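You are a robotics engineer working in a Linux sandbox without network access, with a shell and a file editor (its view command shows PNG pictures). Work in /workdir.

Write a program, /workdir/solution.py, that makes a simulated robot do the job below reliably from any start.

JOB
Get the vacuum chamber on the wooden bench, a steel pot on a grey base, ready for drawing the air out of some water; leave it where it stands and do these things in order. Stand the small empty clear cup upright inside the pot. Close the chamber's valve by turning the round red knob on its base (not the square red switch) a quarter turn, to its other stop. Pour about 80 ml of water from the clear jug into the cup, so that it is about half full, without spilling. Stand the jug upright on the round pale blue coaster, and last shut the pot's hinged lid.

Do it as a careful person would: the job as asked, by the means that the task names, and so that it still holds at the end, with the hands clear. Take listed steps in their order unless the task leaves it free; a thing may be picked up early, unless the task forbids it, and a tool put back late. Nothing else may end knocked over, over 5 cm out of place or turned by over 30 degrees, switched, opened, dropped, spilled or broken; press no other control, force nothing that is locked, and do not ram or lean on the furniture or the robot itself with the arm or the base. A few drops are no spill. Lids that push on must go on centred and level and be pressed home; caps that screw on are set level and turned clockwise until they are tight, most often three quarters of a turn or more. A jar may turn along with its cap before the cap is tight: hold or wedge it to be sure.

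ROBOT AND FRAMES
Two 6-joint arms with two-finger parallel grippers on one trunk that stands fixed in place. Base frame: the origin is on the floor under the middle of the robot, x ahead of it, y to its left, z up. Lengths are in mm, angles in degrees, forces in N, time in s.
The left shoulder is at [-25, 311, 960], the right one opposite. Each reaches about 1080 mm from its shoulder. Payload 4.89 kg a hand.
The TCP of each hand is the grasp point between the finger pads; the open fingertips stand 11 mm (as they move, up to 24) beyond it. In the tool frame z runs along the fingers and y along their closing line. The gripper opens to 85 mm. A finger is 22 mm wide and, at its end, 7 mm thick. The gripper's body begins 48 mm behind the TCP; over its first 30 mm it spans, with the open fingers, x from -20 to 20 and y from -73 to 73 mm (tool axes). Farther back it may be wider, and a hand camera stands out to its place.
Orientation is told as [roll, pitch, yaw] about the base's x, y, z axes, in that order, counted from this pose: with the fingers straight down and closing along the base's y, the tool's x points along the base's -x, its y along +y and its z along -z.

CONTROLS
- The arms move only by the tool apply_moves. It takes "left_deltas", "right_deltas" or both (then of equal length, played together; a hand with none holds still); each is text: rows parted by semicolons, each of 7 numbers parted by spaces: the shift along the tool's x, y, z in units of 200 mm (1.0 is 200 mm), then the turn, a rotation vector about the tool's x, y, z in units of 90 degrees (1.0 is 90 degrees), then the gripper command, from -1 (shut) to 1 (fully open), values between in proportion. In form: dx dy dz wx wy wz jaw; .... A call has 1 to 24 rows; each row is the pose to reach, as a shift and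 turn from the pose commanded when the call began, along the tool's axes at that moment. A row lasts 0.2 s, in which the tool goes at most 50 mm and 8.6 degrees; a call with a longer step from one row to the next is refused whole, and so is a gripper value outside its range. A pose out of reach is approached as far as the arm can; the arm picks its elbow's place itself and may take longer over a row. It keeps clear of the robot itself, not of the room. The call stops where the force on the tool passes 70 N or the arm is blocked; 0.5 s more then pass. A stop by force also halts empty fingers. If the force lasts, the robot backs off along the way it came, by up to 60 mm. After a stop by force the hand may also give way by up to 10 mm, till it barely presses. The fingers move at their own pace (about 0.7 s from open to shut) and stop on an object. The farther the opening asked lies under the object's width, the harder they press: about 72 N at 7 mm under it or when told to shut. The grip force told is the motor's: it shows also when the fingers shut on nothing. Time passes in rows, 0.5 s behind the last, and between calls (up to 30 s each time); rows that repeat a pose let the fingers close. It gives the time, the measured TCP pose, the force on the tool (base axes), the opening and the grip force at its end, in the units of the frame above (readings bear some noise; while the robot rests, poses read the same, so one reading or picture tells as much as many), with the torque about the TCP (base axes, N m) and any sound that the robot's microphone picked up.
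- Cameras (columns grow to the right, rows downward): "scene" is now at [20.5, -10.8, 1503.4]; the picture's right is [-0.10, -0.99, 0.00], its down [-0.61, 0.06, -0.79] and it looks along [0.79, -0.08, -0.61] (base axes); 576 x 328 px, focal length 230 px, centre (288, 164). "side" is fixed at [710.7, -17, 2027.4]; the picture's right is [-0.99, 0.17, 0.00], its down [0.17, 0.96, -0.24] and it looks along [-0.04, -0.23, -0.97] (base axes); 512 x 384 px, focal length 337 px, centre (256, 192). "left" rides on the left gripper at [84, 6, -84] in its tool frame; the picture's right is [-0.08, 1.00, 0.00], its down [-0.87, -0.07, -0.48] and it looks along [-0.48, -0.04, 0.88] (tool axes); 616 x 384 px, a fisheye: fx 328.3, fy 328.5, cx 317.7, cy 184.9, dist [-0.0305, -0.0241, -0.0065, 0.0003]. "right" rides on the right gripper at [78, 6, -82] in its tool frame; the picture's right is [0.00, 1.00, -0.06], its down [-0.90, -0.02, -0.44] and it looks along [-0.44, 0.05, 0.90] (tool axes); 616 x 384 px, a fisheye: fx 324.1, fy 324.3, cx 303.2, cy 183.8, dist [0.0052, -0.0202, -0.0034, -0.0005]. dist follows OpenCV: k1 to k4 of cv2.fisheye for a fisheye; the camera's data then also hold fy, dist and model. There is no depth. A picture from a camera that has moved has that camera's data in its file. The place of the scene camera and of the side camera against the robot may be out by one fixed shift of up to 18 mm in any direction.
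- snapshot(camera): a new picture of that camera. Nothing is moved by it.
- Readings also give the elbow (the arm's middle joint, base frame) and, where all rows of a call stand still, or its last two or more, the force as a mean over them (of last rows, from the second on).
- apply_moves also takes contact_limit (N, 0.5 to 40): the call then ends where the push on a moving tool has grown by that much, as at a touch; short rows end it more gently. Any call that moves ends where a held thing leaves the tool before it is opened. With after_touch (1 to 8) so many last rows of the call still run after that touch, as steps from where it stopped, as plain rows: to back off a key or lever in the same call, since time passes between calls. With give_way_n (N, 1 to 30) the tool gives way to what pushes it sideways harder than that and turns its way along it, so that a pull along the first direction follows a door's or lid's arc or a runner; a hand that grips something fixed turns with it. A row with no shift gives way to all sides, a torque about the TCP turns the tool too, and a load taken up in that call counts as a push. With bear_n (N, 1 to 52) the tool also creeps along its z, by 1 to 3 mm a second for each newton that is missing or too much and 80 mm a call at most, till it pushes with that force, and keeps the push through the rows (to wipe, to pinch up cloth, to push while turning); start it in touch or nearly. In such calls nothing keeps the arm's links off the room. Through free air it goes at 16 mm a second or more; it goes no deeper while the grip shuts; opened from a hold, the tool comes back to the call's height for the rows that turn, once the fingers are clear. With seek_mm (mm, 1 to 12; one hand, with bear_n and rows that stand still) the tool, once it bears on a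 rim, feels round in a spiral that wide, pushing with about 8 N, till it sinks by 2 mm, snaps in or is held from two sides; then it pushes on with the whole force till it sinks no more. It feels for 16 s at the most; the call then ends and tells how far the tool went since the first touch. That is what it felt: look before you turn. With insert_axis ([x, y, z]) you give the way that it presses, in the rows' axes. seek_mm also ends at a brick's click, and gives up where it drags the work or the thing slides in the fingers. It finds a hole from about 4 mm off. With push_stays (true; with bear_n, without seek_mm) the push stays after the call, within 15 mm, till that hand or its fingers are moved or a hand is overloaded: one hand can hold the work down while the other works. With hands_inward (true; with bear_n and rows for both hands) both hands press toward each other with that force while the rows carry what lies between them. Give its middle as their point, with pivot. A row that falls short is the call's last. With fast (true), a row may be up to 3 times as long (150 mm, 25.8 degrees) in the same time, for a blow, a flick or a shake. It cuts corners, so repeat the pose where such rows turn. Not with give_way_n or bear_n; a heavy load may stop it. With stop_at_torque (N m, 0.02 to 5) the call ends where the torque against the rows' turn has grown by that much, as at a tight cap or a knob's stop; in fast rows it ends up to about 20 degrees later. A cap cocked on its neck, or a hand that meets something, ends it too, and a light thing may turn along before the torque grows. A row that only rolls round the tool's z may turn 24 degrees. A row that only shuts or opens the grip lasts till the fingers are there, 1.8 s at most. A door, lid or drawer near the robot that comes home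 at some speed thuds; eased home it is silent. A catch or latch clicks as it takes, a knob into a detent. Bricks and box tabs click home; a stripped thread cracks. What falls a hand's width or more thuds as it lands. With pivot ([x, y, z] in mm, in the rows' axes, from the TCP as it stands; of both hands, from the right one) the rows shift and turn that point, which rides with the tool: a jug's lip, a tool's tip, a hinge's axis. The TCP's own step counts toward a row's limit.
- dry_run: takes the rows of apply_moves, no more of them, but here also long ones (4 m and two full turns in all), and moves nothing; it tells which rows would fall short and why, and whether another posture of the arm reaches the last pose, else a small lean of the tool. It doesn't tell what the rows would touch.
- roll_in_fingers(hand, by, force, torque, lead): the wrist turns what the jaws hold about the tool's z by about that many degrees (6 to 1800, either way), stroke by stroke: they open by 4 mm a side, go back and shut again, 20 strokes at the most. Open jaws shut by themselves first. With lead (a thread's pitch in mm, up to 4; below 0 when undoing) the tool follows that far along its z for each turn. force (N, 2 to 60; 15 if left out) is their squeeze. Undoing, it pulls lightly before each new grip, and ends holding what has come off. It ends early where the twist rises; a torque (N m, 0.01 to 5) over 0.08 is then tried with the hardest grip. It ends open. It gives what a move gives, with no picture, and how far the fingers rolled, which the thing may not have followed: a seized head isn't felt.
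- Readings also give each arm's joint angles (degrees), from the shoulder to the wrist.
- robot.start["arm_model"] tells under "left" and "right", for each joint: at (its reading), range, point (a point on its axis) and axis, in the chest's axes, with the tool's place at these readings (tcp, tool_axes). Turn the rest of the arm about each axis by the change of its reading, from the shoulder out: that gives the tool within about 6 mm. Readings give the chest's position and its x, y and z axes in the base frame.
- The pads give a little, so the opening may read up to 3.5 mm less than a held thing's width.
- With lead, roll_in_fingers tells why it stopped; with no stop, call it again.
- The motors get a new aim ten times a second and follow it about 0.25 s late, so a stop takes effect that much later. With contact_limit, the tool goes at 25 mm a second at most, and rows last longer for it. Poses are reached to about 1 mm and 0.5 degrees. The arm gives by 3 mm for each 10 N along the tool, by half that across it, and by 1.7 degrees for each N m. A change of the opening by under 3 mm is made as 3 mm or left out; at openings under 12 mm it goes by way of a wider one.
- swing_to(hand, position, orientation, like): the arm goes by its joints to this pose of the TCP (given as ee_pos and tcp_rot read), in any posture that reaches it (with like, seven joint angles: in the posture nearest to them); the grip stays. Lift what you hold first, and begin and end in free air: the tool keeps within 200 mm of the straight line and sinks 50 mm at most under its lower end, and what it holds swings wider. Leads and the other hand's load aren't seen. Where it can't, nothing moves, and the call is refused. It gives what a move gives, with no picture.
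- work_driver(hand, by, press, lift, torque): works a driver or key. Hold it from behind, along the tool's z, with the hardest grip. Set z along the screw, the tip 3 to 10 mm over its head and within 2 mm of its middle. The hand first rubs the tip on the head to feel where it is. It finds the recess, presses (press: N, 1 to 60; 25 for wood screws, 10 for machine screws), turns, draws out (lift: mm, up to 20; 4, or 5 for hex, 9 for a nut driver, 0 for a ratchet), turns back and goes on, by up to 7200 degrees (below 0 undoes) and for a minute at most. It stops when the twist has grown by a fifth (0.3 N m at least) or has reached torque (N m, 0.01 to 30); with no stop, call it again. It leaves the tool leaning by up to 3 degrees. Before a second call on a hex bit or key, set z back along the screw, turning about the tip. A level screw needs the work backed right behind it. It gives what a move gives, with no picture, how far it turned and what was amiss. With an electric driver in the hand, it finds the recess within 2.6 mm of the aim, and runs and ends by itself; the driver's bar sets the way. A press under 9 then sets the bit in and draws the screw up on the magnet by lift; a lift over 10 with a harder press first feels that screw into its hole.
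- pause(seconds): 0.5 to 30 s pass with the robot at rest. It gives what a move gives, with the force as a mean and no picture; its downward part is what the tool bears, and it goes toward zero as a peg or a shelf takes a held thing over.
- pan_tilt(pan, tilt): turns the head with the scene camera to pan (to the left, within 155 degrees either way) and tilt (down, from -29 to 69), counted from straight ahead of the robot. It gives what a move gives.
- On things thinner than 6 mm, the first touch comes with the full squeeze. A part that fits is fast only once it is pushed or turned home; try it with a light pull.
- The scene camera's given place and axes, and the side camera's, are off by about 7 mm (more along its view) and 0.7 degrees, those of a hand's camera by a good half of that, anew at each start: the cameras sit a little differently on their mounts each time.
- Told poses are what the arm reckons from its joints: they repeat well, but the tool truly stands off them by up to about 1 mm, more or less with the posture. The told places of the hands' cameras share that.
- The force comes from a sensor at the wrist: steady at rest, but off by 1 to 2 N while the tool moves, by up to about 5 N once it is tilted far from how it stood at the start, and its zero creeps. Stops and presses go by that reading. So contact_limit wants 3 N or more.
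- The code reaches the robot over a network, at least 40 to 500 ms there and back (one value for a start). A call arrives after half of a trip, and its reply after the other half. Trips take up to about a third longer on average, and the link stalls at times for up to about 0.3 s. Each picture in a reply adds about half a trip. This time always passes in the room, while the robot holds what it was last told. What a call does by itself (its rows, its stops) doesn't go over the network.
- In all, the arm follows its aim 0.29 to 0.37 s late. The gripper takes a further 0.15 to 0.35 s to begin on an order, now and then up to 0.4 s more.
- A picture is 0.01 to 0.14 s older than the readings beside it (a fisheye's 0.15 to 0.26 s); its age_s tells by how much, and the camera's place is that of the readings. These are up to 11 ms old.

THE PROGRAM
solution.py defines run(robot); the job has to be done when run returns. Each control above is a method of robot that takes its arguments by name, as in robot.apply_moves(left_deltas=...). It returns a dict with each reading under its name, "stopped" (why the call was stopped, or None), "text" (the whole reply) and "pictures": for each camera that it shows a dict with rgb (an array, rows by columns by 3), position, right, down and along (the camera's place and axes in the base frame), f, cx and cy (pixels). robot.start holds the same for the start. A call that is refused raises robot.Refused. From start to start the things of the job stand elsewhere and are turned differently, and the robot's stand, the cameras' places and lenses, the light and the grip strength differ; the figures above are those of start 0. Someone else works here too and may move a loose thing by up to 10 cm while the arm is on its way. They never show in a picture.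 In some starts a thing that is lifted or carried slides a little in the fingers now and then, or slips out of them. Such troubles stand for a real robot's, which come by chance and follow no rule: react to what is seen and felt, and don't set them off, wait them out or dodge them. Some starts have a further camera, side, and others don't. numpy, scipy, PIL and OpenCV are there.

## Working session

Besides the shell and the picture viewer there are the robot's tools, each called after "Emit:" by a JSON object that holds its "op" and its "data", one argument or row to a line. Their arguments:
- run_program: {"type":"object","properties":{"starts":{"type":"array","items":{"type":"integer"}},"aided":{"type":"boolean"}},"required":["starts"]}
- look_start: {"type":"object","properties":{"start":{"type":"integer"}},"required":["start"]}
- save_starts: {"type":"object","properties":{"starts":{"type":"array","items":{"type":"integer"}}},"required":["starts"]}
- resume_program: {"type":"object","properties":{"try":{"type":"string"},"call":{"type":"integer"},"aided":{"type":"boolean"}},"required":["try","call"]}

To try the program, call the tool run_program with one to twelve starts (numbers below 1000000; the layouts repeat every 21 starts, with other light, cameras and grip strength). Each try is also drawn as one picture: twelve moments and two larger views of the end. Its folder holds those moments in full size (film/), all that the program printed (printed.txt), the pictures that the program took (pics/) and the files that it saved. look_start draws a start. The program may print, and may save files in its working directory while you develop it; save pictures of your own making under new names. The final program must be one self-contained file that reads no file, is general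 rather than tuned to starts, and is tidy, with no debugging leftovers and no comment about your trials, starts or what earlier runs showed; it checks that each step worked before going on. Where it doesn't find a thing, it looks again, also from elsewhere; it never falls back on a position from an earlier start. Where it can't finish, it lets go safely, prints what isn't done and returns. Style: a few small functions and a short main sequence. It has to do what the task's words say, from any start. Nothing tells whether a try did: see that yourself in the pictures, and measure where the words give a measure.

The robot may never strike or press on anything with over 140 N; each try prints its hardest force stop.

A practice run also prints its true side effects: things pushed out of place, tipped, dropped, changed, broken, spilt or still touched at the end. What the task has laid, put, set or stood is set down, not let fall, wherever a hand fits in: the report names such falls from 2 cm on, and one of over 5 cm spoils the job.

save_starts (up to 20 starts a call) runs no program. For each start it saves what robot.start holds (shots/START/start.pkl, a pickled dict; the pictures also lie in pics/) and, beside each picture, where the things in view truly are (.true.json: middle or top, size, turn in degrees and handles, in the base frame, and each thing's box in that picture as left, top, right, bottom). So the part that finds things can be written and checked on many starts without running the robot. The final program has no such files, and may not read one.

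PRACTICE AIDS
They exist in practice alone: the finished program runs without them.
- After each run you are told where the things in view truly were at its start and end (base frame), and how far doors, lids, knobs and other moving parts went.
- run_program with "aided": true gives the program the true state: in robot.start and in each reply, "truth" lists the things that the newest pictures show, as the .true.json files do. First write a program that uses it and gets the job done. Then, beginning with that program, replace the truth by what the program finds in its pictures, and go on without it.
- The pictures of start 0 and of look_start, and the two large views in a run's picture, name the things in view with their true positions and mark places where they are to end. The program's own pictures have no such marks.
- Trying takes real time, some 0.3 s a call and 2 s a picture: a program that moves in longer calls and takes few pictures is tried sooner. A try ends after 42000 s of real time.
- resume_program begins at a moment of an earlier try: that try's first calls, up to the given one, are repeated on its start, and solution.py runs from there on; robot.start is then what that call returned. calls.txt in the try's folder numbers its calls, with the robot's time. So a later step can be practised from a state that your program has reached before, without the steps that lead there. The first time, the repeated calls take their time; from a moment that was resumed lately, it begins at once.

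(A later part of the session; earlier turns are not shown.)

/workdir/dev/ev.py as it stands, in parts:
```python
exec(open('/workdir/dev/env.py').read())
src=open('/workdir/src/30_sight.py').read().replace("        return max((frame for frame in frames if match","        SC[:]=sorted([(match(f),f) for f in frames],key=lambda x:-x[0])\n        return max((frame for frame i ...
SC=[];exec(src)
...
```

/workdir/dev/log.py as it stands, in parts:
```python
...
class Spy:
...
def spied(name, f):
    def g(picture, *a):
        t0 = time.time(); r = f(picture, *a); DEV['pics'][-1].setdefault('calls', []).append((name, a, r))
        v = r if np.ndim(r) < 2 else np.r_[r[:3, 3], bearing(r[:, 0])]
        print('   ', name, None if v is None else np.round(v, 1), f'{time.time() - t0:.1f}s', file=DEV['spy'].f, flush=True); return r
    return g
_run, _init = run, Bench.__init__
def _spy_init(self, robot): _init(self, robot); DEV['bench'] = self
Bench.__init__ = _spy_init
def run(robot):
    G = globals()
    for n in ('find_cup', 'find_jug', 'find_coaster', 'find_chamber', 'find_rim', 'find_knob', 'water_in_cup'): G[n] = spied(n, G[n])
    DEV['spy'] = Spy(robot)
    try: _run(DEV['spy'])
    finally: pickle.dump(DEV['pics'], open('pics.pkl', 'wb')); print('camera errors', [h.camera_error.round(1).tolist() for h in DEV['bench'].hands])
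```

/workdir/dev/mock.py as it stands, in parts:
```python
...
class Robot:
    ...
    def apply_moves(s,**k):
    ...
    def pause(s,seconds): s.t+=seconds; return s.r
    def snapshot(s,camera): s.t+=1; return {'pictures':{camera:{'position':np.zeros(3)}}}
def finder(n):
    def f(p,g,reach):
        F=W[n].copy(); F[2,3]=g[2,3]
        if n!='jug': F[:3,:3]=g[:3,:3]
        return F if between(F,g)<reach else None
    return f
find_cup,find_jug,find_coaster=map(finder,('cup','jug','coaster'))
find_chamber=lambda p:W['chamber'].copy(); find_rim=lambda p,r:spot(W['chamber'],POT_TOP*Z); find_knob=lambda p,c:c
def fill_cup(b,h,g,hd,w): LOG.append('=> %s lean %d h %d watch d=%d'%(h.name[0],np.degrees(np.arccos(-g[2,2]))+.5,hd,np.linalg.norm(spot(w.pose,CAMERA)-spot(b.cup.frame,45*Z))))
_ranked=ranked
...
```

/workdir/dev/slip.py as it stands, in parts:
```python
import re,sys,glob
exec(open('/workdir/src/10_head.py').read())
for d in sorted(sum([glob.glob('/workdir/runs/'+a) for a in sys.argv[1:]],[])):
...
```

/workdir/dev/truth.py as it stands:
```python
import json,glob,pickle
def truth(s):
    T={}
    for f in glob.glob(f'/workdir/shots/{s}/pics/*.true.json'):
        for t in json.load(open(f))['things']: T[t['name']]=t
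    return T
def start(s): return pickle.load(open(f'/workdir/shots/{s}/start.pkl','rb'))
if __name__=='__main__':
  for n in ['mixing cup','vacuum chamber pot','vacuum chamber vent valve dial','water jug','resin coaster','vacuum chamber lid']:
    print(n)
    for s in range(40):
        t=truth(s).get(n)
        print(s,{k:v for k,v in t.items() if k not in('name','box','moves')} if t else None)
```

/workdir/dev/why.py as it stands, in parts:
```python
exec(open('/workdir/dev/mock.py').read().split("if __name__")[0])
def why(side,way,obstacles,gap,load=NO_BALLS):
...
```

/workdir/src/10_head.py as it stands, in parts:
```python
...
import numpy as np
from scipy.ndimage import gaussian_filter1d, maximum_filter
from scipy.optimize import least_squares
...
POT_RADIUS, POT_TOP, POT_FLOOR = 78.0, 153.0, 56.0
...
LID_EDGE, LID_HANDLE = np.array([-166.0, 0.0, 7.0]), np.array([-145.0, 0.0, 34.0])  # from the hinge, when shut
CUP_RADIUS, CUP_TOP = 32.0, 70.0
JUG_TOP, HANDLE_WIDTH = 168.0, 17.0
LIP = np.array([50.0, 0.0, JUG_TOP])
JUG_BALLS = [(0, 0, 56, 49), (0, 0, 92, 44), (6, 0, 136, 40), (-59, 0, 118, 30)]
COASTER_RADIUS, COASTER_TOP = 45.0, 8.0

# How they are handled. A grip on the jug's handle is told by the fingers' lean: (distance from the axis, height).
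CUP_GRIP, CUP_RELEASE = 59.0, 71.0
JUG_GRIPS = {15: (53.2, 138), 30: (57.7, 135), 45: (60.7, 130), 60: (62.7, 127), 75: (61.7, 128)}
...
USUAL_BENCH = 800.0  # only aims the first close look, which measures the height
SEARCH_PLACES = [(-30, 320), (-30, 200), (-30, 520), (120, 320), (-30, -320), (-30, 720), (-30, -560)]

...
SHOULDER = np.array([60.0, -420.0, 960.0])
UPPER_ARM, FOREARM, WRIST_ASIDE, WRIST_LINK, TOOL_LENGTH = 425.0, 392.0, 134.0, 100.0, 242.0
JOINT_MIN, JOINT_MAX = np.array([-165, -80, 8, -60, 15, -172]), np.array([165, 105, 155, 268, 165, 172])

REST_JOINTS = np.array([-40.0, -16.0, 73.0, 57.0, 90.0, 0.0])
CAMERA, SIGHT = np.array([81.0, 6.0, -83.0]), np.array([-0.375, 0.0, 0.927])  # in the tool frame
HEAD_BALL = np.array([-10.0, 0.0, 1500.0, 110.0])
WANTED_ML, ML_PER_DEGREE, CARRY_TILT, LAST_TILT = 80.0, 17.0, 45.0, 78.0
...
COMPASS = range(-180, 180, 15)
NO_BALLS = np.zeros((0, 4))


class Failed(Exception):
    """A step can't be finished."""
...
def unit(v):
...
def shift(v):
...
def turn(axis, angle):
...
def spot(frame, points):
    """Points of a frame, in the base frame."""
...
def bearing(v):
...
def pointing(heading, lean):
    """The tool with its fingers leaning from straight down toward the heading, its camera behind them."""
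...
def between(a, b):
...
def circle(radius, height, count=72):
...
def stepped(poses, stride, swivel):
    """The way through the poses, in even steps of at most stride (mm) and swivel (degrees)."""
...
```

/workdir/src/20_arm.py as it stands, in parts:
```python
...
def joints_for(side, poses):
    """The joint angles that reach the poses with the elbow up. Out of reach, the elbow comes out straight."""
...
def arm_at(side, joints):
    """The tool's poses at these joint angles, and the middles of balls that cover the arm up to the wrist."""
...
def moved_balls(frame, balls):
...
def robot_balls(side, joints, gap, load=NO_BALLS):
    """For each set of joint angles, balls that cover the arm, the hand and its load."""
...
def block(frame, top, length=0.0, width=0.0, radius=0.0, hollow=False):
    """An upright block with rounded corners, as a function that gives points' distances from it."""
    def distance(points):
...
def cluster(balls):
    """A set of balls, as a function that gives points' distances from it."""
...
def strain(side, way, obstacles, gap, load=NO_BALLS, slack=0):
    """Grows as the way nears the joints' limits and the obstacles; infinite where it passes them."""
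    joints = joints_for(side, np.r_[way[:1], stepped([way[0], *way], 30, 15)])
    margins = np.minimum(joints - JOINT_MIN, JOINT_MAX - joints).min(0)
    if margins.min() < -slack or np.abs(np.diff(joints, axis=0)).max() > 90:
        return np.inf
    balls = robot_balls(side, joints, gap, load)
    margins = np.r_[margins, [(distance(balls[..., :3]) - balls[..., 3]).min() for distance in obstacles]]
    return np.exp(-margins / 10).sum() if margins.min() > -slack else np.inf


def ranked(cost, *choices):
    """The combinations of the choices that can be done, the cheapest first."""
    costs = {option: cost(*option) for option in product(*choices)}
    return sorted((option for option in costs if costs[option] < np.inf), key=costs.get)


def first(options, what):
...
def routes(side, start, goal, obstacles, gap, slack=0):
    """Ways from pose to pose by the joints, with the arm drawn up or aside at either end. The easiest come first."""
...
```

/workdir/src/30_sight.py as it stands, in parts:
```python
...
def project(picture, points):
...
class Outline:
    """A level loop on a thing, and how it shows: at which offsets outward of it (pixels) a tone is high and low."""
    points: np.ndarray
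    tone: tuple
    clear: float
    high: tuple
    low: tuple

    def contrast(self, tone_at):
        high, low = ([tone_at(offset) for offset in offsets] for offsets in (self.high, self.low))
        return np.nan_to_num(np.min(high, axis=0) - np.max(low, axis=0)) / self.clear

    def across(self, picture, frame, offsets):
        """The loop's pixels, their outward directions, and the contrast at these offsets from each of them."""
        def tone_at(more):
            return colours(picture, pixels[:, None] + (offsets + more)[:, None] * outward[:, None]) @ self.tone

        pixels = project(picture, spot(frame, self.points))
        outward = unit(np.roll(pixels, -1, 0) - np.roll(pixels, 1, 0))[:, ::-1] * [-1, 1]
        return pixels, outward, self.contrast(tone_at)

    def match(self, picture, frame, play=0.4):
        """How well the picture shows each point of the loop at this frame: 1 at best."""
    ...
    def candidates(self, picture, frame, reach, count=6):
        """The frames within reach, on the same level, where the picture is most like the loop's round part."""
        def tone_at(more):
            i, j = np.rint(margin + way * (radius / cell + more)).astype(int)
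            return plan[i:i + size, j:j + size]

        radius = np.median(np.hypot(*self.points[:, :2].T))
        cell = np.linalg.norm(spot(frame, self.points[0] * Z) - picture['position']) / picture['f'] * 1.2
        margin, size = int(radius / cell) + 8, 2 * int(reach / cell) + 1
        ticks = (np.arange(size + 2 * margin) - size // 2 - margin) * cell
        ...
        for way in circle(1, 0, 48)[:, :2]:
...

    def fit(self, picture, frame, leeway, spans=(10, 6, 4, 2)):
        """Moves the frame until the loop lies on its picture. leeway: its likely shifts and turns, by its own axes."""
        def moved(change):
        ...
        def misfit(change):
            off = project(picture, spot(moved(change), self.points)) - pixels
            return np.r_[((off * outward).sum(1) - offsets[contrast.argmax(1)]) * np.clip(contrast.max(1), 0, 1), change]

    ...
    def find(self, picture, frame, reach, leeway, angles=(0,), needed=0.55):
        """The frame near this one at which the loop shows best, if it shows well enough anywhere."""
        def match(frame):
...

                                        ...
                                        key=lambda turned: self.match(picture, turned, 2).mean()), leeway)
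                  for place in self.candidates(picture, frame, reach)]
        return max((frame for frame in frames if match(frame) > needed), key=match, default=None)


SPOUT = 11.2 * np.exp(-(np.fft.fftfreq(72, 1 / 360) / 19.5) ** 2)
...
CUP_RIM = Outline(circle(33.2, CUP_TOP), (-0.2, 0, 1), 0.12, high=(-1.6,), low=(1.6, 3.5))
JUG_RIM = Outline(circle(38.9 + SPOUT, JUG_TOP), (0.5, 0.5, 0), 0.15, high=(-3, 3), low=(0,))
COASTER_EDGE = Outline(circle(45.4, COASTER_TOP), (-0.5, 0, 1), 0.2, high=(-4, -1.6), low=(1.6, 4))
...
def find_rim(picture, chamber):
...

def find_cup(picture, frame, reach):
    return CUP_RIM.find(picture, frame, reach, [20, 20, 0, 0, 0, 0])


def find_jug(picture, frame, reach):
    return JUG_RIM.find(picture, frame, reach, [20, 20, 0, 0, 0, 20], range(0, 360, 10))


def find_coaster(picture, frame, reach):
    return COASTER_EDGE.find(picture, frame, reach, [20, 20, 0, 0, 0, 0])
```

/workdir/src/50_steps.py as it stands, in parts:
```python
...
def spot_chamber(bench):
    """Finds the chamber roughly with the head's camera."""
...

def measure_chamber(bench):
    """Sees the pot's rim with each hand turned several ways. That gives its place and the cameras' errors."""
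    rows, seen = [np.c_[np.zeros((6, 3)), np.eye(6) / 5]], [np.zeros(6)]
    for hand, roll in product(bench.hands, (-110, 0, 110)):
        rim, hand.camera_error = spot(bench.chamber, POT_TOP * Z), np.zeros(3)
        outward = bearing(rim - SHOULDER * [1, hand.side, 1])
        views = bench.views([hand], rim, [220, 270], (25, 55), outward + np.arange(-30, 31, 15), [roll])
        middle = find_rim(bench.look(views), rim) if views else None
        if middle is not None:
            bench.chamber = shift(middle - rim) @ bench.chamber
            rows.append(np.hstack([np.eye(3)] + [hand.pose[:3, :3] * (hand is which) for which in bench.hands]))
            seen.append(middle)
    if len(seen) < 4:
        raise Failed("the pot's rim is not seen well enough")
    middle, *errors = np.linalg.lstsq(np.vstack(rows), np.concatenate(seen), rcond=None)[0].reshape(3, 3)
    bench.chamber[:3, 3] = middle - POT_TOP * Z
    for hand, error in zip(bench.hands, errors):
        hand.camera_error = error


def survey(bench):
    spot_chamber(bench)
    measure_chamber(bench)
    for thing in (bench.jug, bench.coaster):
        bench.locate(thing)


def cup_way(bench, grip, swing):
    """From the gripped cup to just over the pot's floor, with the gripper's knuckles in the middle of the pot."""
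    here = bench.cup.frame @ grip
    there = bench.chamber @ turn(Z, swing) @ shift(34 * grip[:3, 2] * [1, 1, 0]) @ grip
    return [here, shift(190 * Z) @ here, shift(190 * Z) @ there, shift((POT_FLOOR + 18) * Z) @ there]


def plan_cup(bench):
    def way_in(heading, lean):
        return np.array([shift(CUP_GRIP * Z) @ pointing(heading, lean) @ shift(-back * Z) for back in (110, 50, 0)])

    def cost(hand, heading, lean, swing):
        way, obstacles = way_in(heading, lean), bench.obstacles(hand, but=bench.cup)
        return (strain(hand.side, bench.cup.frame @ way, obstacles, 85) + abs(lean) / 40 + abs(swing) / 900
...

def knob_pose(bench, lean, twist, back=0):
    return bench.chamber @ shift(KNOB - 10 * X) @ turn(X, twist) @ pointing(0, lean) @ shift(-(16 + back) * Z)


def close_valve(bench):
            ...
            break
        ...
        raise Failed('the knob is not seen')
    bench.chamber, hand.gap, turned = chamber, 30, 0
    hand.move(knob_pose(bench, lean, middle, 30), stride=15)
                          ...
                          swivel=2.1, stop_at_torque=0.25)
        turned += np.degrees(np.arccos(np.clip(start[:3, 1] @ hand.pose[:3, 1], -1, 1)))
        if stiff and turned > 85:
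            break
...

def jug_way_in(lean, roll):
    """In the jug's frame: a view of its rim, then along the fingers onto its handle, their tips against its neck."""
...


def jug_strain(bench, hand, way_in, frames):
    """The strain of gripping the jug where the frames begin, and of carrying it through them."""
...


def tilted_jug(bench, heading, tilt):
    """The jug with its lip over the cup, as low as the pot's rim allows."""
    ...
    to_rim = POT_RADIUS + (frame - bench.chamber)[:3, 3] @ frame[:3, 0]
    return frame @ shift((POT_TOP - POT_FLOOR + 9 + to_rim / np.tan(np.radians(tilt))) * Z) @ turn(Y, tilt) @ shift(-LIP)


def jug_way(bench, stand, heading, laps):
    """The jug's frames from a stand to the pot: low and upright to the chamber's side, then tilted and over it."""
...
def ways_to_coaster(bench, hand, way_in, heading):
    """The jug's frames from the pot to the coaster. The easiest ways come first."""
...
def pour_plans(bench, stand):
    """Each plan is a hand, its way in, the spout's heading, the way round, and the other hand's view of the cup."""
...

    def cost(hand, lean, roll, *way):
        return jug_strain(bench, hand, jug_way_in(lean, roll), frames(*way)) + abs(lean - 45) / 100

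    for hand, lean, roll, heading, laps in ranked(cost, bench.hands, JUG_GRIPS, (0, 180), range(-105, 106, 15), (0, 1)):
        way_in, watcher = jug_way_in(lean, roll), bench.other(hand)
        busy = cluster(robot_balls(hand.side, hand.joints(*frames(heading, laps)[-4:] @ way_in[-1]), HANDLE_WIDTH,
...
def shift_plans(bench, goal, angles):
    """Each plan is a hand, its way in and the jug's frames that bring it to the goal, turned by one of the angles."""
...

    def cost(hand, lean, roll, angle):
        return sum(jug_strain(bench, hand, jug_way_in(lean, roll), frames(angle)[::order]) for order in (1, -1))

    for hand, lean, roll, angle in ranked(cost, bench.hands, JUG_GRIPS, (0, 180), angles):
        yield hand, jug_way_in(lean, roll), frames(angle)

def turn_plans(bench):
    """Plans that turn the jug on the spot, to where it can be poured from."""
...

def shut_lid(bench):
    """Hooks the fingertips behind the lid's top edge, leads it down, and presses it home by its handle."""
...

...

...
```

```bash
cd /workdir && python3 - <<'E'
import re
def sub(f,*pairs):
    s=open(f).read()
    for a,b in pairs:
        assert a in s,(f,a); s=s.replace(a,b)
    open(f,'w').write(s)
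sub('src/10_head.py',("gaussian_filter1d, ",""),("268, 165, 172","268, 153, 172"),("NO_BALLS = np.zeros((0, 4))\n","NO_BALLS = np.zeros((0, 4))\nCHANCE = np.random.default_rng(0)\n"),
 ("CUP_RADIUS, CUP_TOP = 32.0, 70.0\nJUG_TOP, HANDLE_WIDTH = 168.0, 17.0\nLIP = np.array([50.0, 0.0, JUG_TOP])\n","CUP_TOP, JUG_TOP, COASTER_TOP = 70.0, 168.0, 8.0\nLIP, HANDLE, HANDLE_WIDTH = np.array([50.0, 0.0, JUG_TOP]), np.array([-60.0, 0.0, 130.0]), 17.0\n"),
 ("COASTER_RADIUS, COASTER_TOP = 45.0, 8.0\n",""))
sub('src/20_arm.py',("""    margins = np.r_[margins, [(distance""","""    from_forearm = np.linalg.norm(balls[:, 18:, None, :3] - balls[:, None, 9:14, :3], axis=-1) - balls[:, 18:, 3:] - 40
    margins = np.r_[margins, from_forearm.min(), [(distance"""),
 ('''the cheapest first."""
    costs = {option: cost(*option) for''','''the cheapest first. Near ties fall anew at each try."""
    costs = {option: cost(*option) + CHANCE.uniform(0, 0.1) for'''))
s=open('src/30_sight.py').read()
s=s[:s.index('def find_cup')]+'''def find_cup(picture, frame, reach):
    return CUP_RIM.find(picture, frame, reach, [20, 20, 0, 0, 0, 0], needed=0.62)


def find_coaster(picture, frame, reach):
    return COASTER_EDGE.find(picture, frame, reach, [20, 20, 0, 0, 0, 0])


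def find_jug(picture, frame, reach):
    """From near by, the spout must be seen as well, as it tells where the handle is."""
    if not reach:
        return JUG_RIM.find(picture, frame, 0, [3, 3, 1, 0, 0, 0.5], needed=0.45)
    frame = JUG_RIM.find(picture, frame, reach, [20, 20, 3, 0, 0, 20], range(0, 360, 10))
    if frame is None or reach > NEAR or JUG_RIM.match(picture, frame)[SPOUT > 3].mean() > 0.75:
        return frame
    return None


def find_held_jug(picture, frame):
    """The jug's frame near the expected one, allowing for any slide of its handle between flat fingers."""
    def slid(out, down, tilt):
        return frame @ shift(HANDLE + [out, 0, -down]) @ turn(Y, tilt) @ shift(-HANDLE)

    for slides in ([(0, 0, 0)], product(range(-12, 21, 4), range(-8, 41, 4), range(-24, 43, 6))):
        guesses = sorted((slid(*slide) for slide in slides), key=lambda guess: -JUG_RIM.match(picture, guess, 3).mean())
        fits = [JUG_RIM.fit(picture, guess, [4, 1, 4, 0.3, 6, 0.3]) for guess in guesses[:4]]
        scores = [JUG_RIM.match(picture, fit).mean() for fit in fits]
        if max(scores) > 0.45:
            return fits[np.argmax(scores)]
    return None


def water_in_cup(picture, cup):
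    """The millilitres in the cup, by the height at which the water's blue-green edge lies on its wall."""
    cup = CUP_RIM.fit(picture, cup, [5, 5, 0, 0, 0, 0], spans=(5, 3, 2))
    levels = np.arange(1.5, 68, 0.5)
    radii = np.interp(levels, [1.5, CUP_TOP], [23.4, 30.8])
    far_side = spot(cup, circle(1, 0)) @ unit(cup[:3, 3] - picture['position'])
    edges = [Outline(circle(radius - 0.8, level), (-1, 0.6, 0.4), 0.05, high=(0,), low=(4,)) for radius, level in zip(radii, levels)]
    scores = [edge.across(picture, cup, np.zeros(1))[2][far_side > far_side.mean()].mean() for edge in edges]
    return np.pi * (radii[:np.argmax(scores)] ** 2).sum() * 0.5 / 1000 if max(scores) > 0.8 else 0.0
'''
open('src/30_sight.py','w').write(s)
sub('src/30_sight.py',
 ("(offsets + more)[:, None] * outward[:, None]) @ self.tone\n\n        pixels = project(picture, spot(frame, self.points))\n",
  "(offsets + more)[:, None] * outward[:, None]) @ self.tone\n\n        pixels = project(picture, spot(frame, self.points))\n        zoom = max(1, 200 / self.distance(picture, frame))\n"),
 ("[:, ::-1] * [-1, 1]\n","[:, ::-1] * [-zoom, zoom]\n"),
 ("    def contrast(self, tone_at):","    def distance(self, picture, frame):\n        return np.linalg.norm(spot(frame, self.points[0] * Z) - picture['position'])\n\n    def contrast(self, tone_at):"),
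 ("np.linalg.norm(spot(frame, self.points[0] * Z) - picture['position']) / picture['f'] * 1.2","1.2 * self.distance(picture, frame) / picture['f']"),
 ("""            off = project(picture, spot(moved(change), self.points)) - pixels
            return np.r_[((off * outward).sum(1) - offsets[contrast.argmax(1)])""","""            off = ((project(picture, spot(moved(change), self.points)) - pixels) * outward).sum(1) / (outward ** 2).sum(1)
            return np.r_[(off - offsets[contrast.argmax(1)])"""),
 ("for place in self.candidates(picture, frame, reach)]","for place in (self.candidates(picture, frame, reach) if reach else [frame])]"),
 ("at which offsets outward of it (pixels) a tone is high and low","at which offsets outward of it a tone is high and low"))
sub('src/10_head.py',("SEARCH_PLACES","FAR, NEAR = 250, 130  # how far round its aim a first look and a closer one search\nSEARCH_PLACES"))
E
cat > src/40_hand.py <<'E'


# ---------------------------------------------------------------- the robot at the bench

@dataclass(eq=False)
class Thing:
    """A loose thing: how to see it, on which side of the chamber to look first, and its shape."""
    name: str
    find: Callable
    side: int
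    top: float
    balls: np.ndarray
    open_gap: float = 0.0
    grip_gap: float = 0.0
    release_gap: float = 0.0
    find_held: Callable = None
    frame: np.ndarray = None


class Hand:
    """One arm, with its gripper and its camera. While it has a load, grip is the tool's pose in the load's frame."""

    def __init__(self, robot, name, side):
        self.robot, self.name, self.side, self.reply = robot, name, side, robot.start
        self.gap, self.camera_error = 85.0, np.zeros(3)
        self.load, self.grip, self.first_grip, self.way_back = None, None, None, []
        self.rest = arm_at(side, [REST_JOINTS])[0][0]
        self.at_rest = cluster(robot_balls(side, [REST_JOINTS], self.gap))

    def reading(self, key):
        return np.array(self.reply[f'{self.name}_{key}'])

    @property
    def pose(self):
        pose = shift(self.reading('ee_pos'))
        pose[:3, :3] = Rotation.from_euler('xyz', self.reading('tcp_rot'), degrees=True).as_matrix() * [-1, 1, -1]
        return pose

    def joints(self, *poses):
        return joints_for(self.side, np.array(poses))

    def effort(self, goal):
        """The largest turn that a joint has to make to reach the goal."""
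        return np.abs(np.diff(self.joints(self.pose, goal), axis=0)).max()

    def move(self, *way, stride=44, swivel=7.5, **limits):
        """Goes through the poses. Tells whether one of the limits ended the move; any other stop is a failure."""
        steps = stepped([self.pose, *way], stride, swivel)
        for part in np.array_split(steps, -(-len(steps) // 20)):
            rows = np.linalg.inv(self.pose) @ part
            rows = np.c_[rows[:, :3, 3] / 200, Rotation.from_matrix(rows[:, :3, :3]).as_rotvec(degrees=True) / 90]
            text = ';'.join(' '.join(f'{value:.5f}' for value in [*row, self.gap / 42.5 - 1]) for row in rows)
            self.reply = self.robot.apply_moves(**{f'{self.name}_deltas': text}, **limits)
            stopped = self.reply['stopped']
            if stopped and limits and 'left the tool' not in stopped:
                return True
            if stopped or between(self.pose, part[-1]) > 25:
                raise Failed(stopped or f'the {self.name} hand fell short of its aim')
        return False

    def set_gap(self, gap):
        self.gap = gap
        self.move(self.pose)

    def holds(self):
        return self.reading('grasp_force') > 8 and self.reading('finger_gap') > max(self.gap + 1, 8)

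    def picture(self):
        picture = self.robot.snapshot(camera=self.name)['pictures'][self.name]
        return {**picture, 'position': picture['position'] - self.pose[:3, :3] @ self.camera_error}

    def approach(self, thing, way_in):
        """Goes in with a look before each leg. Backs out again if the thing is no longer where it was."""
        way_out = []
        for pose in way_in[1:]:
            way_out.insert(0, self.pose)
            seen = thing.find(self.picture(), thing.frame, 0)
            if seen is None or between(seen, thing.frame) > 8:
                break
            thing.frame = seen
            if self.move(seen @ pose, stride=5, swivel=4, contact_limit=6) and between(self.pose, seen @ pose) > 5:
                break
        else:
            return True
        self.move(*way_out, stride=15)
        return False

    def grasp(self, thing):
        self.set_gap(thing.grip_gap)
        self.load, self.grip, self.way_back = thing, np.linalg.inv(thing.frame) @ self.pose, [thing.frame]
        self.check_load()
        self.first_grip = self.grip

    def check_load(self):
        """Notes where the load is now, and tells whether it has slid in the fingers."""
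        load = self.load
        load.frame = self.pose @ np.linalg.inv(self.grip)
        if not self.holds():
            raise Failed(f'the {load.name} is not in the fingers')
        seen = load.find_held and load.find_held(self.picture(), load.frame)
        if seen is None or np.abs(moved_balls(seen, load.balls) - moved_balls(load.frame, load.balls)).max() < 3:
            return False
        load.frame, self.grip = seen, np.linalg.inv(seen) @ self.pose
        return True

    def carry(self, frames, most_slide=10):
        """Leads the load gently through the frames, in short legs, making up for any slide."""
        frames, upsets = stepped([self.pose, *frames @ self.grip], 14, 5) @ np.linalg.inv(self.grip), 0
        while len(frames):
            leg = frames[:min(4, len(self.way_back))] @ self.grip
            upset = self.move(*leg, stride=5, swivel=2.5, contact_limit=6) | self.check_load()
            passed = between(leg, self.pose).argmin() if upset else len(leg)
            self.way_back[:0], frames, upsets = frames[:passed][::-1], frames[passed:], upsets + upset
            if between(self.grip, self.first_grip) > most_slide or upsets > 10:
                raise Failed(f'the {self.load.name} slides in the fingers or catches on something')

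    def set_down(self):
        """Lowers the load until it is borne, lets go of it and backs off."""
        if not (self.move(shift(-30 * Z) @ self.pose, stride=1.6, contact_limit=5) or self.check_load()):
            raise Failed(f'nothing bears the {self.load.name} where it should stand')
        self.load.frame = self.pose @ np.linalg.inv(self.grip)
        self.set_gap(self.load.release_gap)
        self.load = None


class Bench:
    """The robot and what it knows of the things in front of it."""

    def __init__(self, robot):
        self.robot, self.hands = robot, [Hand(robot, 'left', -1), Hand(robot, 'right', 1)]
        self.chamber, self.knob_turned, self.tilt, self.filled = None, 0, CARRY_TILT + 3, False
        self.cup = Thing('cup', find_cup, -1, CUP_TOP, np.array([[0, 0, 42, 34.0]]), 85, 60, 71)
        jug_balls = np.r_[np.c_[circle(33, 21, 8), [15] * 8], JUG_BALLS]
        self.jug = Thing('jug', find_jug, 1, JUG_TOP, jug_balls, 45, 0, 45, find_held_jug)
        self.coaster = Thing('coaster', find_coaster, 1, COASTER_TOP, np.array([[0, 0, 0, COASTER_TOP]]))

    def other(self, hand):
        return self.hands[hand is self.hands[0]]

    def obstacles(self, hand, but=None):
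        """What the hand has to keep clear of while the other one rests. It stays high over the bench's back part."""
        def at(x, y=0):
            return self.chamber @ shift([x, y, 0])

        things = [thing for thing in (self.cup, self.jug, self.coaster) if thing.frame is not None]
        back = max([110] + [(np.linalg.inv(at(0)) @ thing.frame)[0, 3] + 85 for thing in things if thing.side > 0])
        robot = [block(shift(-40 * X), 1600, radius=35), cluster(HEAD_BALL), self.other(hand).at_rest]
        room = [block(at(0), 0, 9000, 9000), block(at(960), 2000, 1000, 9000), block(at(800), 250, 1000, 9000),
                block(at(back + 500, 700), 280, 1000, 1000)]
        chamber = [block(at(-5), 50, 210, 200), block(at(0), POT_TOP, radius=POT_RADIUS, hollow=True)]
        if but != 'lid':
            chamber += [block(at(102), 305, 26, 176), block(at(102), 335, 26, 110)]
        if self.jug.frame is None:
            room += [block(at(0, y), JUG_TOP - 10, 1000, 1000) for y in (-650, 650)]
        return robot + room + chamber + [cluster(moved_balls(t.frame, t.balls)) for t in things if t is not but]

    def travel(self, hand, goal, alone=True):
        """Brings an empty hand to the goal by its joints, drawing the arm in and up as far as is needed."""
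        other = self.other(hand)
        if alone and between(other.pose, other.rest) > 10:
            self.travel(other, other.rest, alone=False)
        obstacles = self.obstacles(hand) + [cluster(robot_balls(other.side, other.joints(other.pose), other.gap))]
        hand.move(*first(routes(hand.side, hand.pose, goal, obstacles, hand.gap, slack=20), 'get there'))

    def views(self, hands, point, distances, slants, headings=COMPASS, rolls=range(-180, 180, 45), busy=()):
        """Hands and poses that see the point freely, from a direction within the slants. The easiest come first."""
        def pose(distance, heading, lean, roll):
            return shift(point) @ pointing(heading, lean) @ turn(Z, roll) @ shift(-CAMERA - distance * SIGHT)

        def cost(hand, distance, *angles):
            goal = pose(distance, *angles)
            slant = np.degrees(np.arccos(-goal[2, :3] @ SIGHT))
            if not slants[0] <= slant <= slants[1]:
                return np.inf
            line_of_sight = np.array([[*CAMERA + far * SIGHT, far / 7] for far in range(40, distance - 85, 25)])
            return (strain(hand.side, [goal], obstacles[hand], 85, line_of_sight)
                    + hand.effort(goal) / 500 + distance / 300 + slant / 100)

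        obstacles = {hand: [*self.obstacles(hand), *busy] for hand in hands}
        return [(hand, pose(*rest)) for hand, *rest in ranked(cost, hands, distances, headings, (0, 15, 30, 45), rolls)]

    def look(self, hand, pose):
        hand.gap = 85.0
        self.travel(hand, pose)
        return hand.picture()

    def sight(self, thing, frame, reach, tries=3, slant=42):
        """Looks for the thing round the frame, from one side after another until it is seen. Gives its frame or None."""
        views = self.views(self.hands, spot(frame, thing.top * Z), [350] if reach > NEAR else [210, 290], (0, slant))
        if not views:
            return None
        while (seen := thing.find(self.look(*views[0]), frame, reach)) is None:
            views = [view for view in views if between(view[1] @ shift(CAMERA), views[0][1] @ shift(CAMERA)) > 70]
            if not views or not (tries := tries - 1):
                return None
        thing.frame = seen
        return seen

    def locate(self, thing):
        """Finds a loose thing on the bench: where it was last seen, else anywhere along it."""
        places = [self.chamber @ shift([x, thing.side * y, 0]) for x, y in SEARCH_PLACES]
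        if thing.frame is not None:
            places.insert(0, shift([*thing.frame[:2, 3], self.chamber[2, 3]]) @ turn(Z, bearing(thing.frame[:, 0])))
        for place in places:
            if self.sight(thing, place, FAR, tries=1) is not None and self.sight(thing, thing.frame, NEAR) is not None:
                return
        raise Failed(f'the {thing.name} is nowhere to be seen standing upright')

    def take(self, thing, plan):
        """Grips the thing. plan gives a hand and its way in, and perhaps more; all that is passed on."""
        for _ in range(4):
            hand, way_in, *rest = plan()
            hand.gap = thing.open_gap
            self.travel(hand, thing.frame @ way_in[0])
            if hand.approach(thing, way_in):
                hand.grasp(thing)
                return hand, way_in, *rest
            self.locate(thing)
        raise Failed(f'the {thing.name} does not stay where it is seen')

    def put_back(self, hand):
        """Sets a load down where it is if it all but stands on the bench, else where it was taken."""
        hand.check_load()
        if hand.load.frame[2, 3] > self.chamber[2, 3] + 12 or hand.load.frame[2, 2] < 0.99:
            hand.carry(np.array([*hand.way_back[:-1], shift(12 * Z) @ hand.way_back[-1]]), most_slide=np.inf)
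        hand.set_down()

    def clear_hands(self):
        """Puts back whatever is held, backs off and brings both arms to rest."""
        for hand in sorted(self.hands, key=Hand.holds) if self.chamber is not None else []:
            if hand.holds() and hand.load:
                self.put_back(hand)
            elif hand.holds() or hand.load:
                hand.set_gap(hand.load.release_gap if hand.load else 30)
            hand.load = None
            if between(hand.pose, hand.rest) > 10:
                ways = [[hand.pose, shift(up * Z) @ hand.pose @ shift(-back * Z)] for up, back in [(15, 70), (90, 0), (0, 0)]]
                hand.move(next((way for way in ways if strain(hand.side, way, self.obstacles(hand, self.jug), hand.gap, slack=12) < np.inf), ways[-1])[1], stride=15)
                self.travel(hand, hand.rest, alone=False)
E
```

```text
(no output)
```

```bash
cd /workdir && cat > dev/sub.py <<'E'
def sub(f,*pairs):
    s=open(f).read()
    for a,b in pairs:
        assert a in s,(f,a); s=s.replace(a,b)
    open(f,'w').write(s)
def swap(f,a,b,new):
    s=open(f).read(); i=s.index(a); j=s.index(b,i) if b else len(s)
    open(f,'w').write(s[:i]+new+s[j:])
E
python3 - <<'E'
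exec(open('dev/sub.py').read())
swap('src/40_hand.py',"                ways = [[hand.pose","                self.travel(hand, hand.rest","""                backed = shift(40 * Z) @ hand.pose @ shift(-50 * Z)
                if strain(hand.side, [hand.pose, backed], [], hand.gap, slack=5) < np.inf:
                    hand.move(backed, stride=20)
""")
sub('src/10_head.py',("CUP_GRIP, CUP_RELEASE = 59.0, 71.0","CUP_GRIP = 59.0"))
F='src/50_steps.py'
swap(F,"def measure_chamber","def knob_pose",'''def measure_chamber(bench):
    """Sees the pot's rim with each hand turned several ways. That gives its place and the cameras' errors."""
    rows, seen = [np.c_[np.zeros((6, 3)), np.eye(6) / 8]], [np.zeros(6)]
    for hand, roll in product(bench.hands, (-110, 0, 110)):
        rim, hand.camera_error = spot(bench.chamber, POT_TOP * Z), np.zeros(3)
        outward = bearing(rim - SHOULDER * [1, hand.side, 1])
        views = bench.views([hand], rim, [220, 270], (25, 55), outward + np.arange(-30, 31, 15), [roll])
        chamber = find_rim(bench.look(*views[0]), bench.chamber) if views else None
        if chamber is not None:
            bench.chamber = chamber
            rows.append(np.hstack([np.eye(3)] + [hand.pose[:3, :3] * (hand is which) for which in bench.hands]))
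            seen.append(chamber[:3, 3])
    if len(seen) < 5:
        raise Failed("the pot's rim is not seen well enough")
    middle, *errors = np.linalg.lstsq(np.vstack(rows), np.concatenate(seen), rcond=None)[0].reshape(3, 3)
    bench.chamber[:3, 3] = middle
    for hand, error in zip(bench.hands, errors):
        hand.camera_error = error


def survey(bench):
    spot_chamber(bench)
    measure_chamber(bench)
    bench.locate(bench.jug)


def cup_way(bench, grip, swing):
    """The cup's frames from its stand to just over the pot's floor, with the knuckles in the middle of the pot."""
    here, there = bench.cup.frame, bench.chamber @ turn(Z, swing) @ shift(34 * grip[:3, 2] * [1, 1, 0])
    return np.array([here, shift(190 * Z) @ here, shift(190 * Z) @ there, shift((POT_FLOOR + 18) * Z) @ there])


def plan_cup(bench):
    def way_in(heading, lean):
        return np.array([shift(CUP_GRIP * Z) @ pointing(heading, lean) @ shift(-back * Z) for back in (100, 42, 0)])

    def cost(hand, heading, lean, swing):
        way, obstacles = way_in(heading, lean), bench.obstacles(hand, but=cup)
        return (strain(hand.side, cup.frame @ way, obstacles, cup.open_gap) + abs(lean) / 40 + abs(swing) / 900
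                + strain(hand.side, cup_way(bench, way[-1], swing) @ way[-1], obstacles, cup.release_gap,
                         moved_balls(np.linalg.inv(way[-1]), cup.balls)))

    cup = bench.cup
    options = ranked(cost, bench.hands, COMPASS, (0, 12, -12, 22, -22, 32), (0, 45, -45, 90, -90))
    hand, heading, lean, swing = first(options, 'bring the cup into the pot')
    return hand, way_in(heading, lean), swing


def stand_cup(bench):
    """Brings the cup into the pot, unless it is there already, and sees that it stands upright in it."""
    cup = bench.cup
    if cup.frame is None or np.hypot(*(cup.frame - bench.chamber)[:2, 3]) > POT_RADIUS:
        bench.locate(cup)
        hand, way_in, swing = bench.take(cup, lambda: plan_cup(bench))
        frames = cup_way(bench, way_in[-1], swing)
        hand.carry(frames)
        hand.set_down()
        hand.move(frames[-2] @ hand.grip, stride=20)
    if bench.sight(cup, bench.chamber @ shift(POT_FLOOR * Z), 40, slant=25) is None:
        raise Failed('the cup is not seen upright in the pot')


''')
sub(F,("bench.chamber, hand.gap, turned = chamber, 30, 0","bench.chamber, hand.gap = chamber, 30"),("        turned += ","        bench.knob_turned += "),("stiff and turned > 85","stiff and bench.knob_turned > 85"))
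swap(F,"def jug_way_in","def jug_strain",'''def jug_way_in(lean):
    """In the jug's frame: along the fingers onto its handle, their tips against its neck, the camera on its rim."""
    out, up = JUG_GRIPS[lean]
    aim = pointing(0, lean) @ turn(Z, 180)
    view, grip = shift(JUG_TOP * Z) @ aim @ shift(-CAMERA - 190 * SIGHT), shift([-out, 0, up]) @ aim
    return np.array([view, shift(15 * Z) @ grip @ shift(-85 * Z), grip @ shift(-50 * Z), grip])


''')
sub(F,("POT_FLOOR + 9 + to_rim","POT_FLOOR + 10 + to_rim"),
("""    def cost(hand, lean, roll, *way):
        return jug_strain(bench, hand, jug_way_in(lean, roll), frames(*way)) + abs(lean - 45) / 100

    for hand, lean, roll, heading, laps in ranked(cost, bench.hands, JUG_GRIPS, (0, 180), range(-105, 106, 15), (0, 1)):
        way_in, watcher = jug_way_in(lean, roll), bench.other(hand)""","""    def cost(hand, lean, *way):
        return jug_strain(bench, hand, jug_way_in(lean), frames(*way)) + abs(lean - 45) / 100

    for hand, lean, heading, laps in ranked(cost, bench.hands, JUG_GRIPS, range(-110, 111, 10), (0, 1)):
        way_in, watcher = jug_way_in(lean), bench.other(hand)"""),
("""    def cost(hand, lean, roll, angle):
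        return sum(jug_strain(bench, hand, jug_way_in(lean, roll), frames(angle)[::order]) for order in (1, -1))

    for hand, lean, roll, angle in ranked(cost, bench.hands, JUG_GRIPS, (0, 180), angles):
        yield hand, jug_way_in(lean, roll), frames(angle)""","""    def cost(hand, lean, angle):
        return sum(jug_strain(bench, hand, jug_way_in(lean), frames(angle)[::order]) for order in (1, -1))

    for hand, lean, angle in ranked(cost, bench.hands, JUG_GRIPS, angles):
        yield hand, jug_way_in(lean), frames(angle)"""))
swap(F,"def fill_cup","def shut_lid",'''def fill_cup(bench, hand, heading, watcher):
    """Tips the jug a little farther each time, and reads the level in the cup once the water is calm again."""
    while (missing := WANTED_ML - water_in_cup(watcher.picture(), bench.cup.frame)) > 6:
        bench.tilt += min(3, missing / ML_PER_DEGREE) - 2 * hand.check_load()
        if between(hand.grip, hand.first_grip) > 10:
            raise Failed('the jug slides in the fingers')
        if bench.tilt > LAST_TILT + 10:
            raise Failed(f'{missing:.0f} ml are still missing with the jug tipped all the way')
        for tilt, seconds in [(bench.tilt, 2.5), (bench.tilt - 6, 1.5)]:
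            hand.move(tilted_jug(bench, heading, tilt) @ hand.grip, swivel=1.5)
            bench.robot.pause(seconds=seconds)
    bench.filled = True


def put_jug(bench, hand, way_in, frames):
    hand.carry(frames[:-1], most_slide=10 if frames[0][2, 2] > 0.9 else np.inf)
    hand.set_down()
    hand.move(*hand.pose @ np.linalg.inv(way_in[-1]) @ way_in[2:0:-1], stride=15)


def pour_water(bench):
    """Fills the cup half, and brings the jug to the coaster in the same grip."""
    if bench.filled:
        return
    jug = bench.jug
    for thing in (bench.coaster, jug):
        bench.locate(thing)
    if not any(pour_plans(bench, jug.frame)):
        put_jug(bench, *bench.take(jug, lambda: first(turn_plans(bench), 'turn the jug to hand')))
        bench.locate(jug)
    hand, way_in, heading, laps, view = bench.take(jug, lambda: first(pour_plans(bench, jug.frame), 'pour'))
    there = jug_way(bench, hand.way_back[0], heading, laps)
    back = first(ways_to_coaster(bench, hand, way_in, heading), 'reach the coaster')
    hand.carry(there)
    watcher = bench.other(hand)
    watcher.gap = 85
    bench.travel(watcher, view, alone=False)
    fill_cup(bench, hand, heading, watcher)
    hand.move(there[-1] @ hand.grip, swivel=3)
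    bench.travel(watcher, watcher.rest, alone=False)
    put_jug(bench, hand, way_in, back)


def stand_jug(bench):
    """Sees that the jug stands on the coaster, and sets it there if it doesn't."""
    for _ in range(3):
        bench.locate(bench.jug)
        goal = bench.coaster.frame @ shift(COASTER_TOP * Z)
        if between(bench.jug.frame, goal) < 14 and bench.jug.frame[2, 3] > goal[2, 3] - 4:
            return
        bench.sight(bench.coaster, bench.coaster.frame, NEAR)
        goal = bench.coaster.frame @ shift(COASTER_TOP * Z)
        put_jug(bench, *bench.take(bench.jug, lambda: first(shift_plans(bench, goal, COMPASS[::2]), 'reach the coaster')))
    raise Failed('the jug does not stay on the coaster')


''')
sub('src/40_hand.py',("""            upset = self.move(*leg, stride=5, swivel=2.5, contact_limit=6) | self.check_load()""","""            upset = self.move(*leg, **self.load.pace) | self.check_load()"""),
("    find_held: Callable = None\n","    pace: dict = None\n    find_held: Callable = None\n"),
("85, 60, 71)","85, 60, 71, dict(stride=15, swivel=5.5))"),("45, 0, 45, find_held_jug)","45, 0, 45, dict(stride=5, swivel=2.6, contact_limit=6), find_held_jug)"))
sub('dev/mock.py',("find_rim=lambda p,r:spot(W['chamber'],POT_TOP*Z)","find_rim=lambda p,r:W['chamber'].copy(); find_held_jug=lambda p,f:f"),("between(F,g)<reach","between(F,g)<(reach or 8)"),
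("F=W[n].copy(); F[2,3]=g[2,3]","F=W[n].copy(); F[2,3]=g[2,3] if n!='jug' else W['chamber'][2,3]+8*(between(W['jug'],W['coaster'])<40)"),
("def fill_cup(b,h,g,hd,w): LOG","def fill_cup(b,h,hd,w): g=h.grip; b.filled=True; LOG"))
sub('dev/log.py',("'find_knob', 'water_in_cup')","'find_knob', 'water_in_cup', 'find_held_jug')"),
("""v = r if np.ndim(r) < 2 else np.r_[r[:3, 3], bearing(r[:, 0])]""","""v = r if np.ndim(r) < 2 else np.r_[r[:3, 3], bearing(r[:, 0])]
        O = dict(cup=CUP_RIM, jug=JUG_RIM, coaster=COASTER_EDGE, rim=POT_RIM).get(name.split('_')[-1])
        if name == 'find_held_jug' and r is not None:
            D = np.linalg.inv(a[0]) @ r; v = np.r_[spot(D, HANDLE) - HANDLE, Rotation.from_matrix(D[:3, :3]).as_rotvec(degrees=True), np.degrees(np.arccos(min(1, r[2, 2])))]
        if O and np.ndim(r) == 2: v = np.r_[v, round(100 * O.match(picture, r).mean())]"""),
("np.round(v, 1), f'","np.round(v, 1).tolist(), f'"))
E
(python3 dev/mock.py "range(0,21,2)" > dev/o1.txt 2>&1 &  python3 dev/mock.py "range(1,21,2)" > dev/o2.txt 2>&1; wait); cat dev/o1.txt dev/o2.txt | grep -v "^All done" | cut -c1-330
```

```text
shut_lid: the lid is not felt lying on the rim
shut_lid: the lid is not felt lying on the rim
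shut_lid: the lid is not felt lying on the rim
shut_lid: the lid is not felt lying on the rim
Not done: shut lid
0 t 455 cpu 30 (11, '12 pour_water') plan_c:r,45,0,0(0.9/435) close_:r,30,0(0.4/36) pour_p:r,30,-60,1(1.9/20) pour_p:r,30,-60,1(1.9/20) => r lean 45 h -30 watch d=259 shut_l:r,0,35(0.4/14) shut_l:r,0,35(0.4/14) shut_l:r,0,35(0.4/14) shut_l:r,0,25(0.4/14)
shut_lid: the lid is not felt lying on the rim
shut_lid: the lid is not felt lying on the rim
shut_lid: the lid is not felt lying on the rim
shut_lid: the lid is not felt lying on the rim
Not done: shut lid
2 t 424 cpu 22 (28, '8 travel') plan_c:r,0,0,45(1.0/395) close_:l,30,0(0.4/42) pour_p:l,45,-90,1(2.0/21) pour_p:l,45,-100,1(2.0/21) => l lean 45 h -100 watch d=259 shut_l:l,0,35(0.5/16) shut_l:l,0,35(0.5/16) shut_l:l,0,45(0.5/16) shut_l:l,0,45(0.5/16)
survey: no way to get there
survey: no way to get there
survey: no way to get there
survey: no way to get there
clear_hands: no way to get there
clear_hands: no way to get there
clear_hands: no way to get there
clear_hands: no way to get there
Not done: survey, stand cup, close valve, pour water, stand jug, shut lid
4 t 3 cpu 1 (99, '')
survey: no way to get there
survey: no way to get there
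survey: no way to get there
survey: no way to get there
clear_hands: no way to get there
clear_hands: no way to get there
clear_hands: no way to get there
clear_hands: no way to get there
Not done: survey, stand cup, close valve, pour water, stand jug, shut lid
6 t 5 cpu 1 (99, '') no views<measure_chamber no views<measure_chamber no views<measure_chamber
survey: the pot's rim is not seen well enough
survey: no way to get there
survey: no way to get there
survey: no way to get there
clear_hands: no way to get there
clear_hands: no way to get there
clear_hands: no way to get there
clear_hands: no way to get there
Not done: survey, stand cup, close valve, pour water, stand jug, shut lid
8 t 3 cpu 1 (99, '') no views<measure_chamber no views<measure_chamber no views<measure_chamber no views<measure_chamber no views<measure_chamber no views<measure_chamber
survey: no way to get there
survey: no way to get there
survey: no way to get there
survey: no way to get there
clear_hands: no way to get there
clear_hands: no way to get there
clear_hands: no way to get there
clear_hands: no way to get there
Not done: survey, stand cup, close valve, pour water, stand jug, shut lid
10 t 3 cpu 1 (99, '') no views<measure_chamber no views<measure_chamber no views<measure_chamber
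survey: no way to get there
survey: no way to get there
survey: no way to get there
survey: no way to get there
clear_hands: no way to get there
clear_hands: no way to get there
clear_hands: no way to get there
clear_hands: no way to get there
Not done: survey, stand cup, close valve, pour water, stand jug, shut lid
12 t 5 cpu 1 (99, '') no views<measure_chamber no views<measure_chamber no views<measure_chamber
survey: the pot's rim is not seen well enough
survey: no way to get there
survey: no way to get there
survey: no way to get there
clear_hands: no way to get there
clear_hands: no way to get there
clear_hands: no way to get there
clear_hands: no way to get there
Not done: survey, stand cup, close valve, pour water, stand jug, shut lid
14 t 5 cpu 1 (99, '') no views<measure_chamber no views<measure_chamber no views<measure_chamber no views<measure_chamber no views<measure_chamber no views<measure_chamber
survey: no way to get there
survey: no way to get there
survey: no way to get there
survey: no way to get there
clear_hands: no way to get there
clear_hands: no way to get there
clear_hands: no way to get there
clear_hands: no way to get there
Not done: survey, stand cup, close valve, pour water, stand jug, shut lid
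16 t 5 cpu 1 (99, '')
shut_lid: the lid is not felt lying on the rim
shut_lid: the lid is not felt lying on the rim
shut_lid: the lid is not felt lying on the rim
shut_lid: the lid is not felt lying on the rim
Not done: shut lid
18 t 462 cpu 21 (14, '12 pour_water') plan_c:r,0,12,45(1.3/357) close_:r,30,0(0.4/42) pour_p:l,60,20,1(3.4/1) pour_p:l,60,20,1(3.4/1) => l lean 60 h 20 watch d=259 shut_l:l,0,45(0.5/12) shut_l:l,0,35(0.5/12) shut_l:l,0,45(0.5/12) shut_l:l,0,35(0.5/12)
survey: no way to get there
survey: no way to get there
survey: no way to get there
survey: no way to get there
clear_hands: no way to get there
clear_hands: no way to get there
clear_hands: no way to get there
clear_hands: no way to get there
Not done: survey, stand cup, close valve, pour water, stand jug, shut lid
20 t 5 cpu 1 (99, '')
shut_lid: the lid is not felt lying on the rim
shut_lid: the lid is not felt lying on the rim
shut_lid: the lid is not felt lying on the rim
shut_lid: the lid is not felt lying on the rim
Not done: shut lid
1 t 467 cpu 31 (4, '6 pour_water') plan_c:r,90,0,-45(1.4/201) close_:l,35,0(0.5/39) pour_p:r,30,-60,1(1.9/20) no views<pour_plans no views<pour_plans no views<pour_plans pour_p:r,30,-60,1(1.9/20) no views<pour_plans no views<pour_plans no views<pour_plans => r lean 45 h -30 watch d=259 shut_l:r,0,25(0.3/15) shut_l:r,0,25(0.3/15)
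survey: no way to get there
survey: no way to get there
survey: no way to get there
survey: no way to get there
clear_hands: no way to get there
clear_hands: no way to get there
clear_hands: no way to get there
clear_hands: no way to get there
Not done: survey, stand cup, close valve, pour water, stand jug, shut lid
3 t 5 cpu 1 (99, '') no views<measure_chamber no views<measure_chamber no views<measure_chamber
survey: no way to get there
survey: no way to get there
survey: no way to get there
survey: no way to get there
clear_hands: no way to get there
clear_hands: no way to get there
clear_hands: no way to get there
clear_hands: no way to get there
Not done: survey, stand cup, close valve, pour water, stand jug, shut lid
5 t 3 cpu 1 (99, '')
shut_lid: the lid is not felt lying on the rim
shut_lid: the lid is not felt lying on the rim
shut_lid: the lid is not felt lying on the rim
shut_lid: the lid is not felt lying on the rim
Not done: shut lid
7 t 448 cpu 22 (24, '6 take') plan_c:r,45,0,0(1.0/392) close_:l,30,0(0.4/42) pour_p:l,75,-90,1(3.0/7) pour_p:l,75,-100,1(3.0/7) => l lean 75 h -100 watch d=259 shut_l:r,0,35(0.4/16) shut_l:r,0,35(0.4/16) shut_l:r,0,35(0.4/16) shut_l:r,0,35(0.4/16)
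shut_lid: the lid is not felt lying on the rim
shut_lid: the lid is not felt lying on the rim
shut_lid: the lid is not felt lying on the rim
shut_lid: the lid is not felt lying on the rim
Not done: shut lid
9 t 423 cpu 23 (-16, '8 travel') plan_c:r,45,0,0(1.0/584) close_:r,35,0(0.5/42) pour_p:l,45,-80,0(1.5/32) pour_p:l,45,-90,1(1.5/32) => l lean 45 h -90 watch d=259 shut_l:l,0,25(0.3/23) shut_l:l,0,25(0.3/23) shut_l:l,0,25(0.3/23) shut_l:l,0,25(0.3/23)
survey: no way to get there
survey: no way to get there
survey: no way to get there
survey: no way to get there
clear_hands: no way to get there
clear_hands: no way to get there
clear_hands: no way to get there
clear_hands: no way to get there
Not done: survey, stand cup, close valve, pour water, stand jug, shut lid
11 t 3 cpu 1 (99, '') no views<measure_chamber no views<measure_chamber no views<measure_chamber
survey: no way to get there
survey: no way to get there
survey: no way to get there
survey: no way to get there
clear_hands: no way to get there
clear_hands: no way to get there
clear_hands: no way to get there
clear_hands: no way to get there
Not done: survey, stand cup, close valve, pour water, stand jug, shut lid
13 t 5 cpu 1 (99, '')
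survey: no way to get there
survey: no way to get there
survey: no way to get there
survey: no way to get there
clear_hands: no way to get there
clear_hands: no way to get there
clear_hands: no way to get there
clear_hands: no way to get there
Not done: survey, stand cup, close valve, pour water, stand jug, shut lid
15 t 5 cpu 1 (99, '') no views<measure_chamber no views<measure_chamber no views<measure_chamber
survey: the pot's rim is not seen well enough
survey: no way to get there
survey: no way to get there
survey: no way to get there
clear_hands: no way to get there
clear_hands: no way to get there
clear_hands: no way to get there
clear_hands: no way to get there
Not done: survey, stand cup, close valve, pour water, stand jug, shut lid
17 t 5 cpu 1 (99, '') no views<measure_chamber no views<measure_chamber no views<measure_chamber no views<measure_chamber no views<measure_chamber no views<measure_chamber
shut_lid: the lid is not felt lying on the rim
shut_lid: the lid is not felt lying on the rim
shut_lid: the lid is not felt lying on the rim
shut_lid: the lid is not felt lying on the rim
Not done: shut lid
19 t 455 cpu 20 (28, '6 look') plan_c:r,60,0,0(1.2/347) close_:l,30,0(0.4/42) pour_p:l,75,-90,1(2.9/7) pour_p:l,75,-90,1(2.9/7) => l lean 75 h -90 watch d=259 shut_l:r,0,45(0.6/6) shut_l:r,0,45(0.6/6) shut_l:r,0,45(0.6/6) shut_l:r,0,45(0.6/6)
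```

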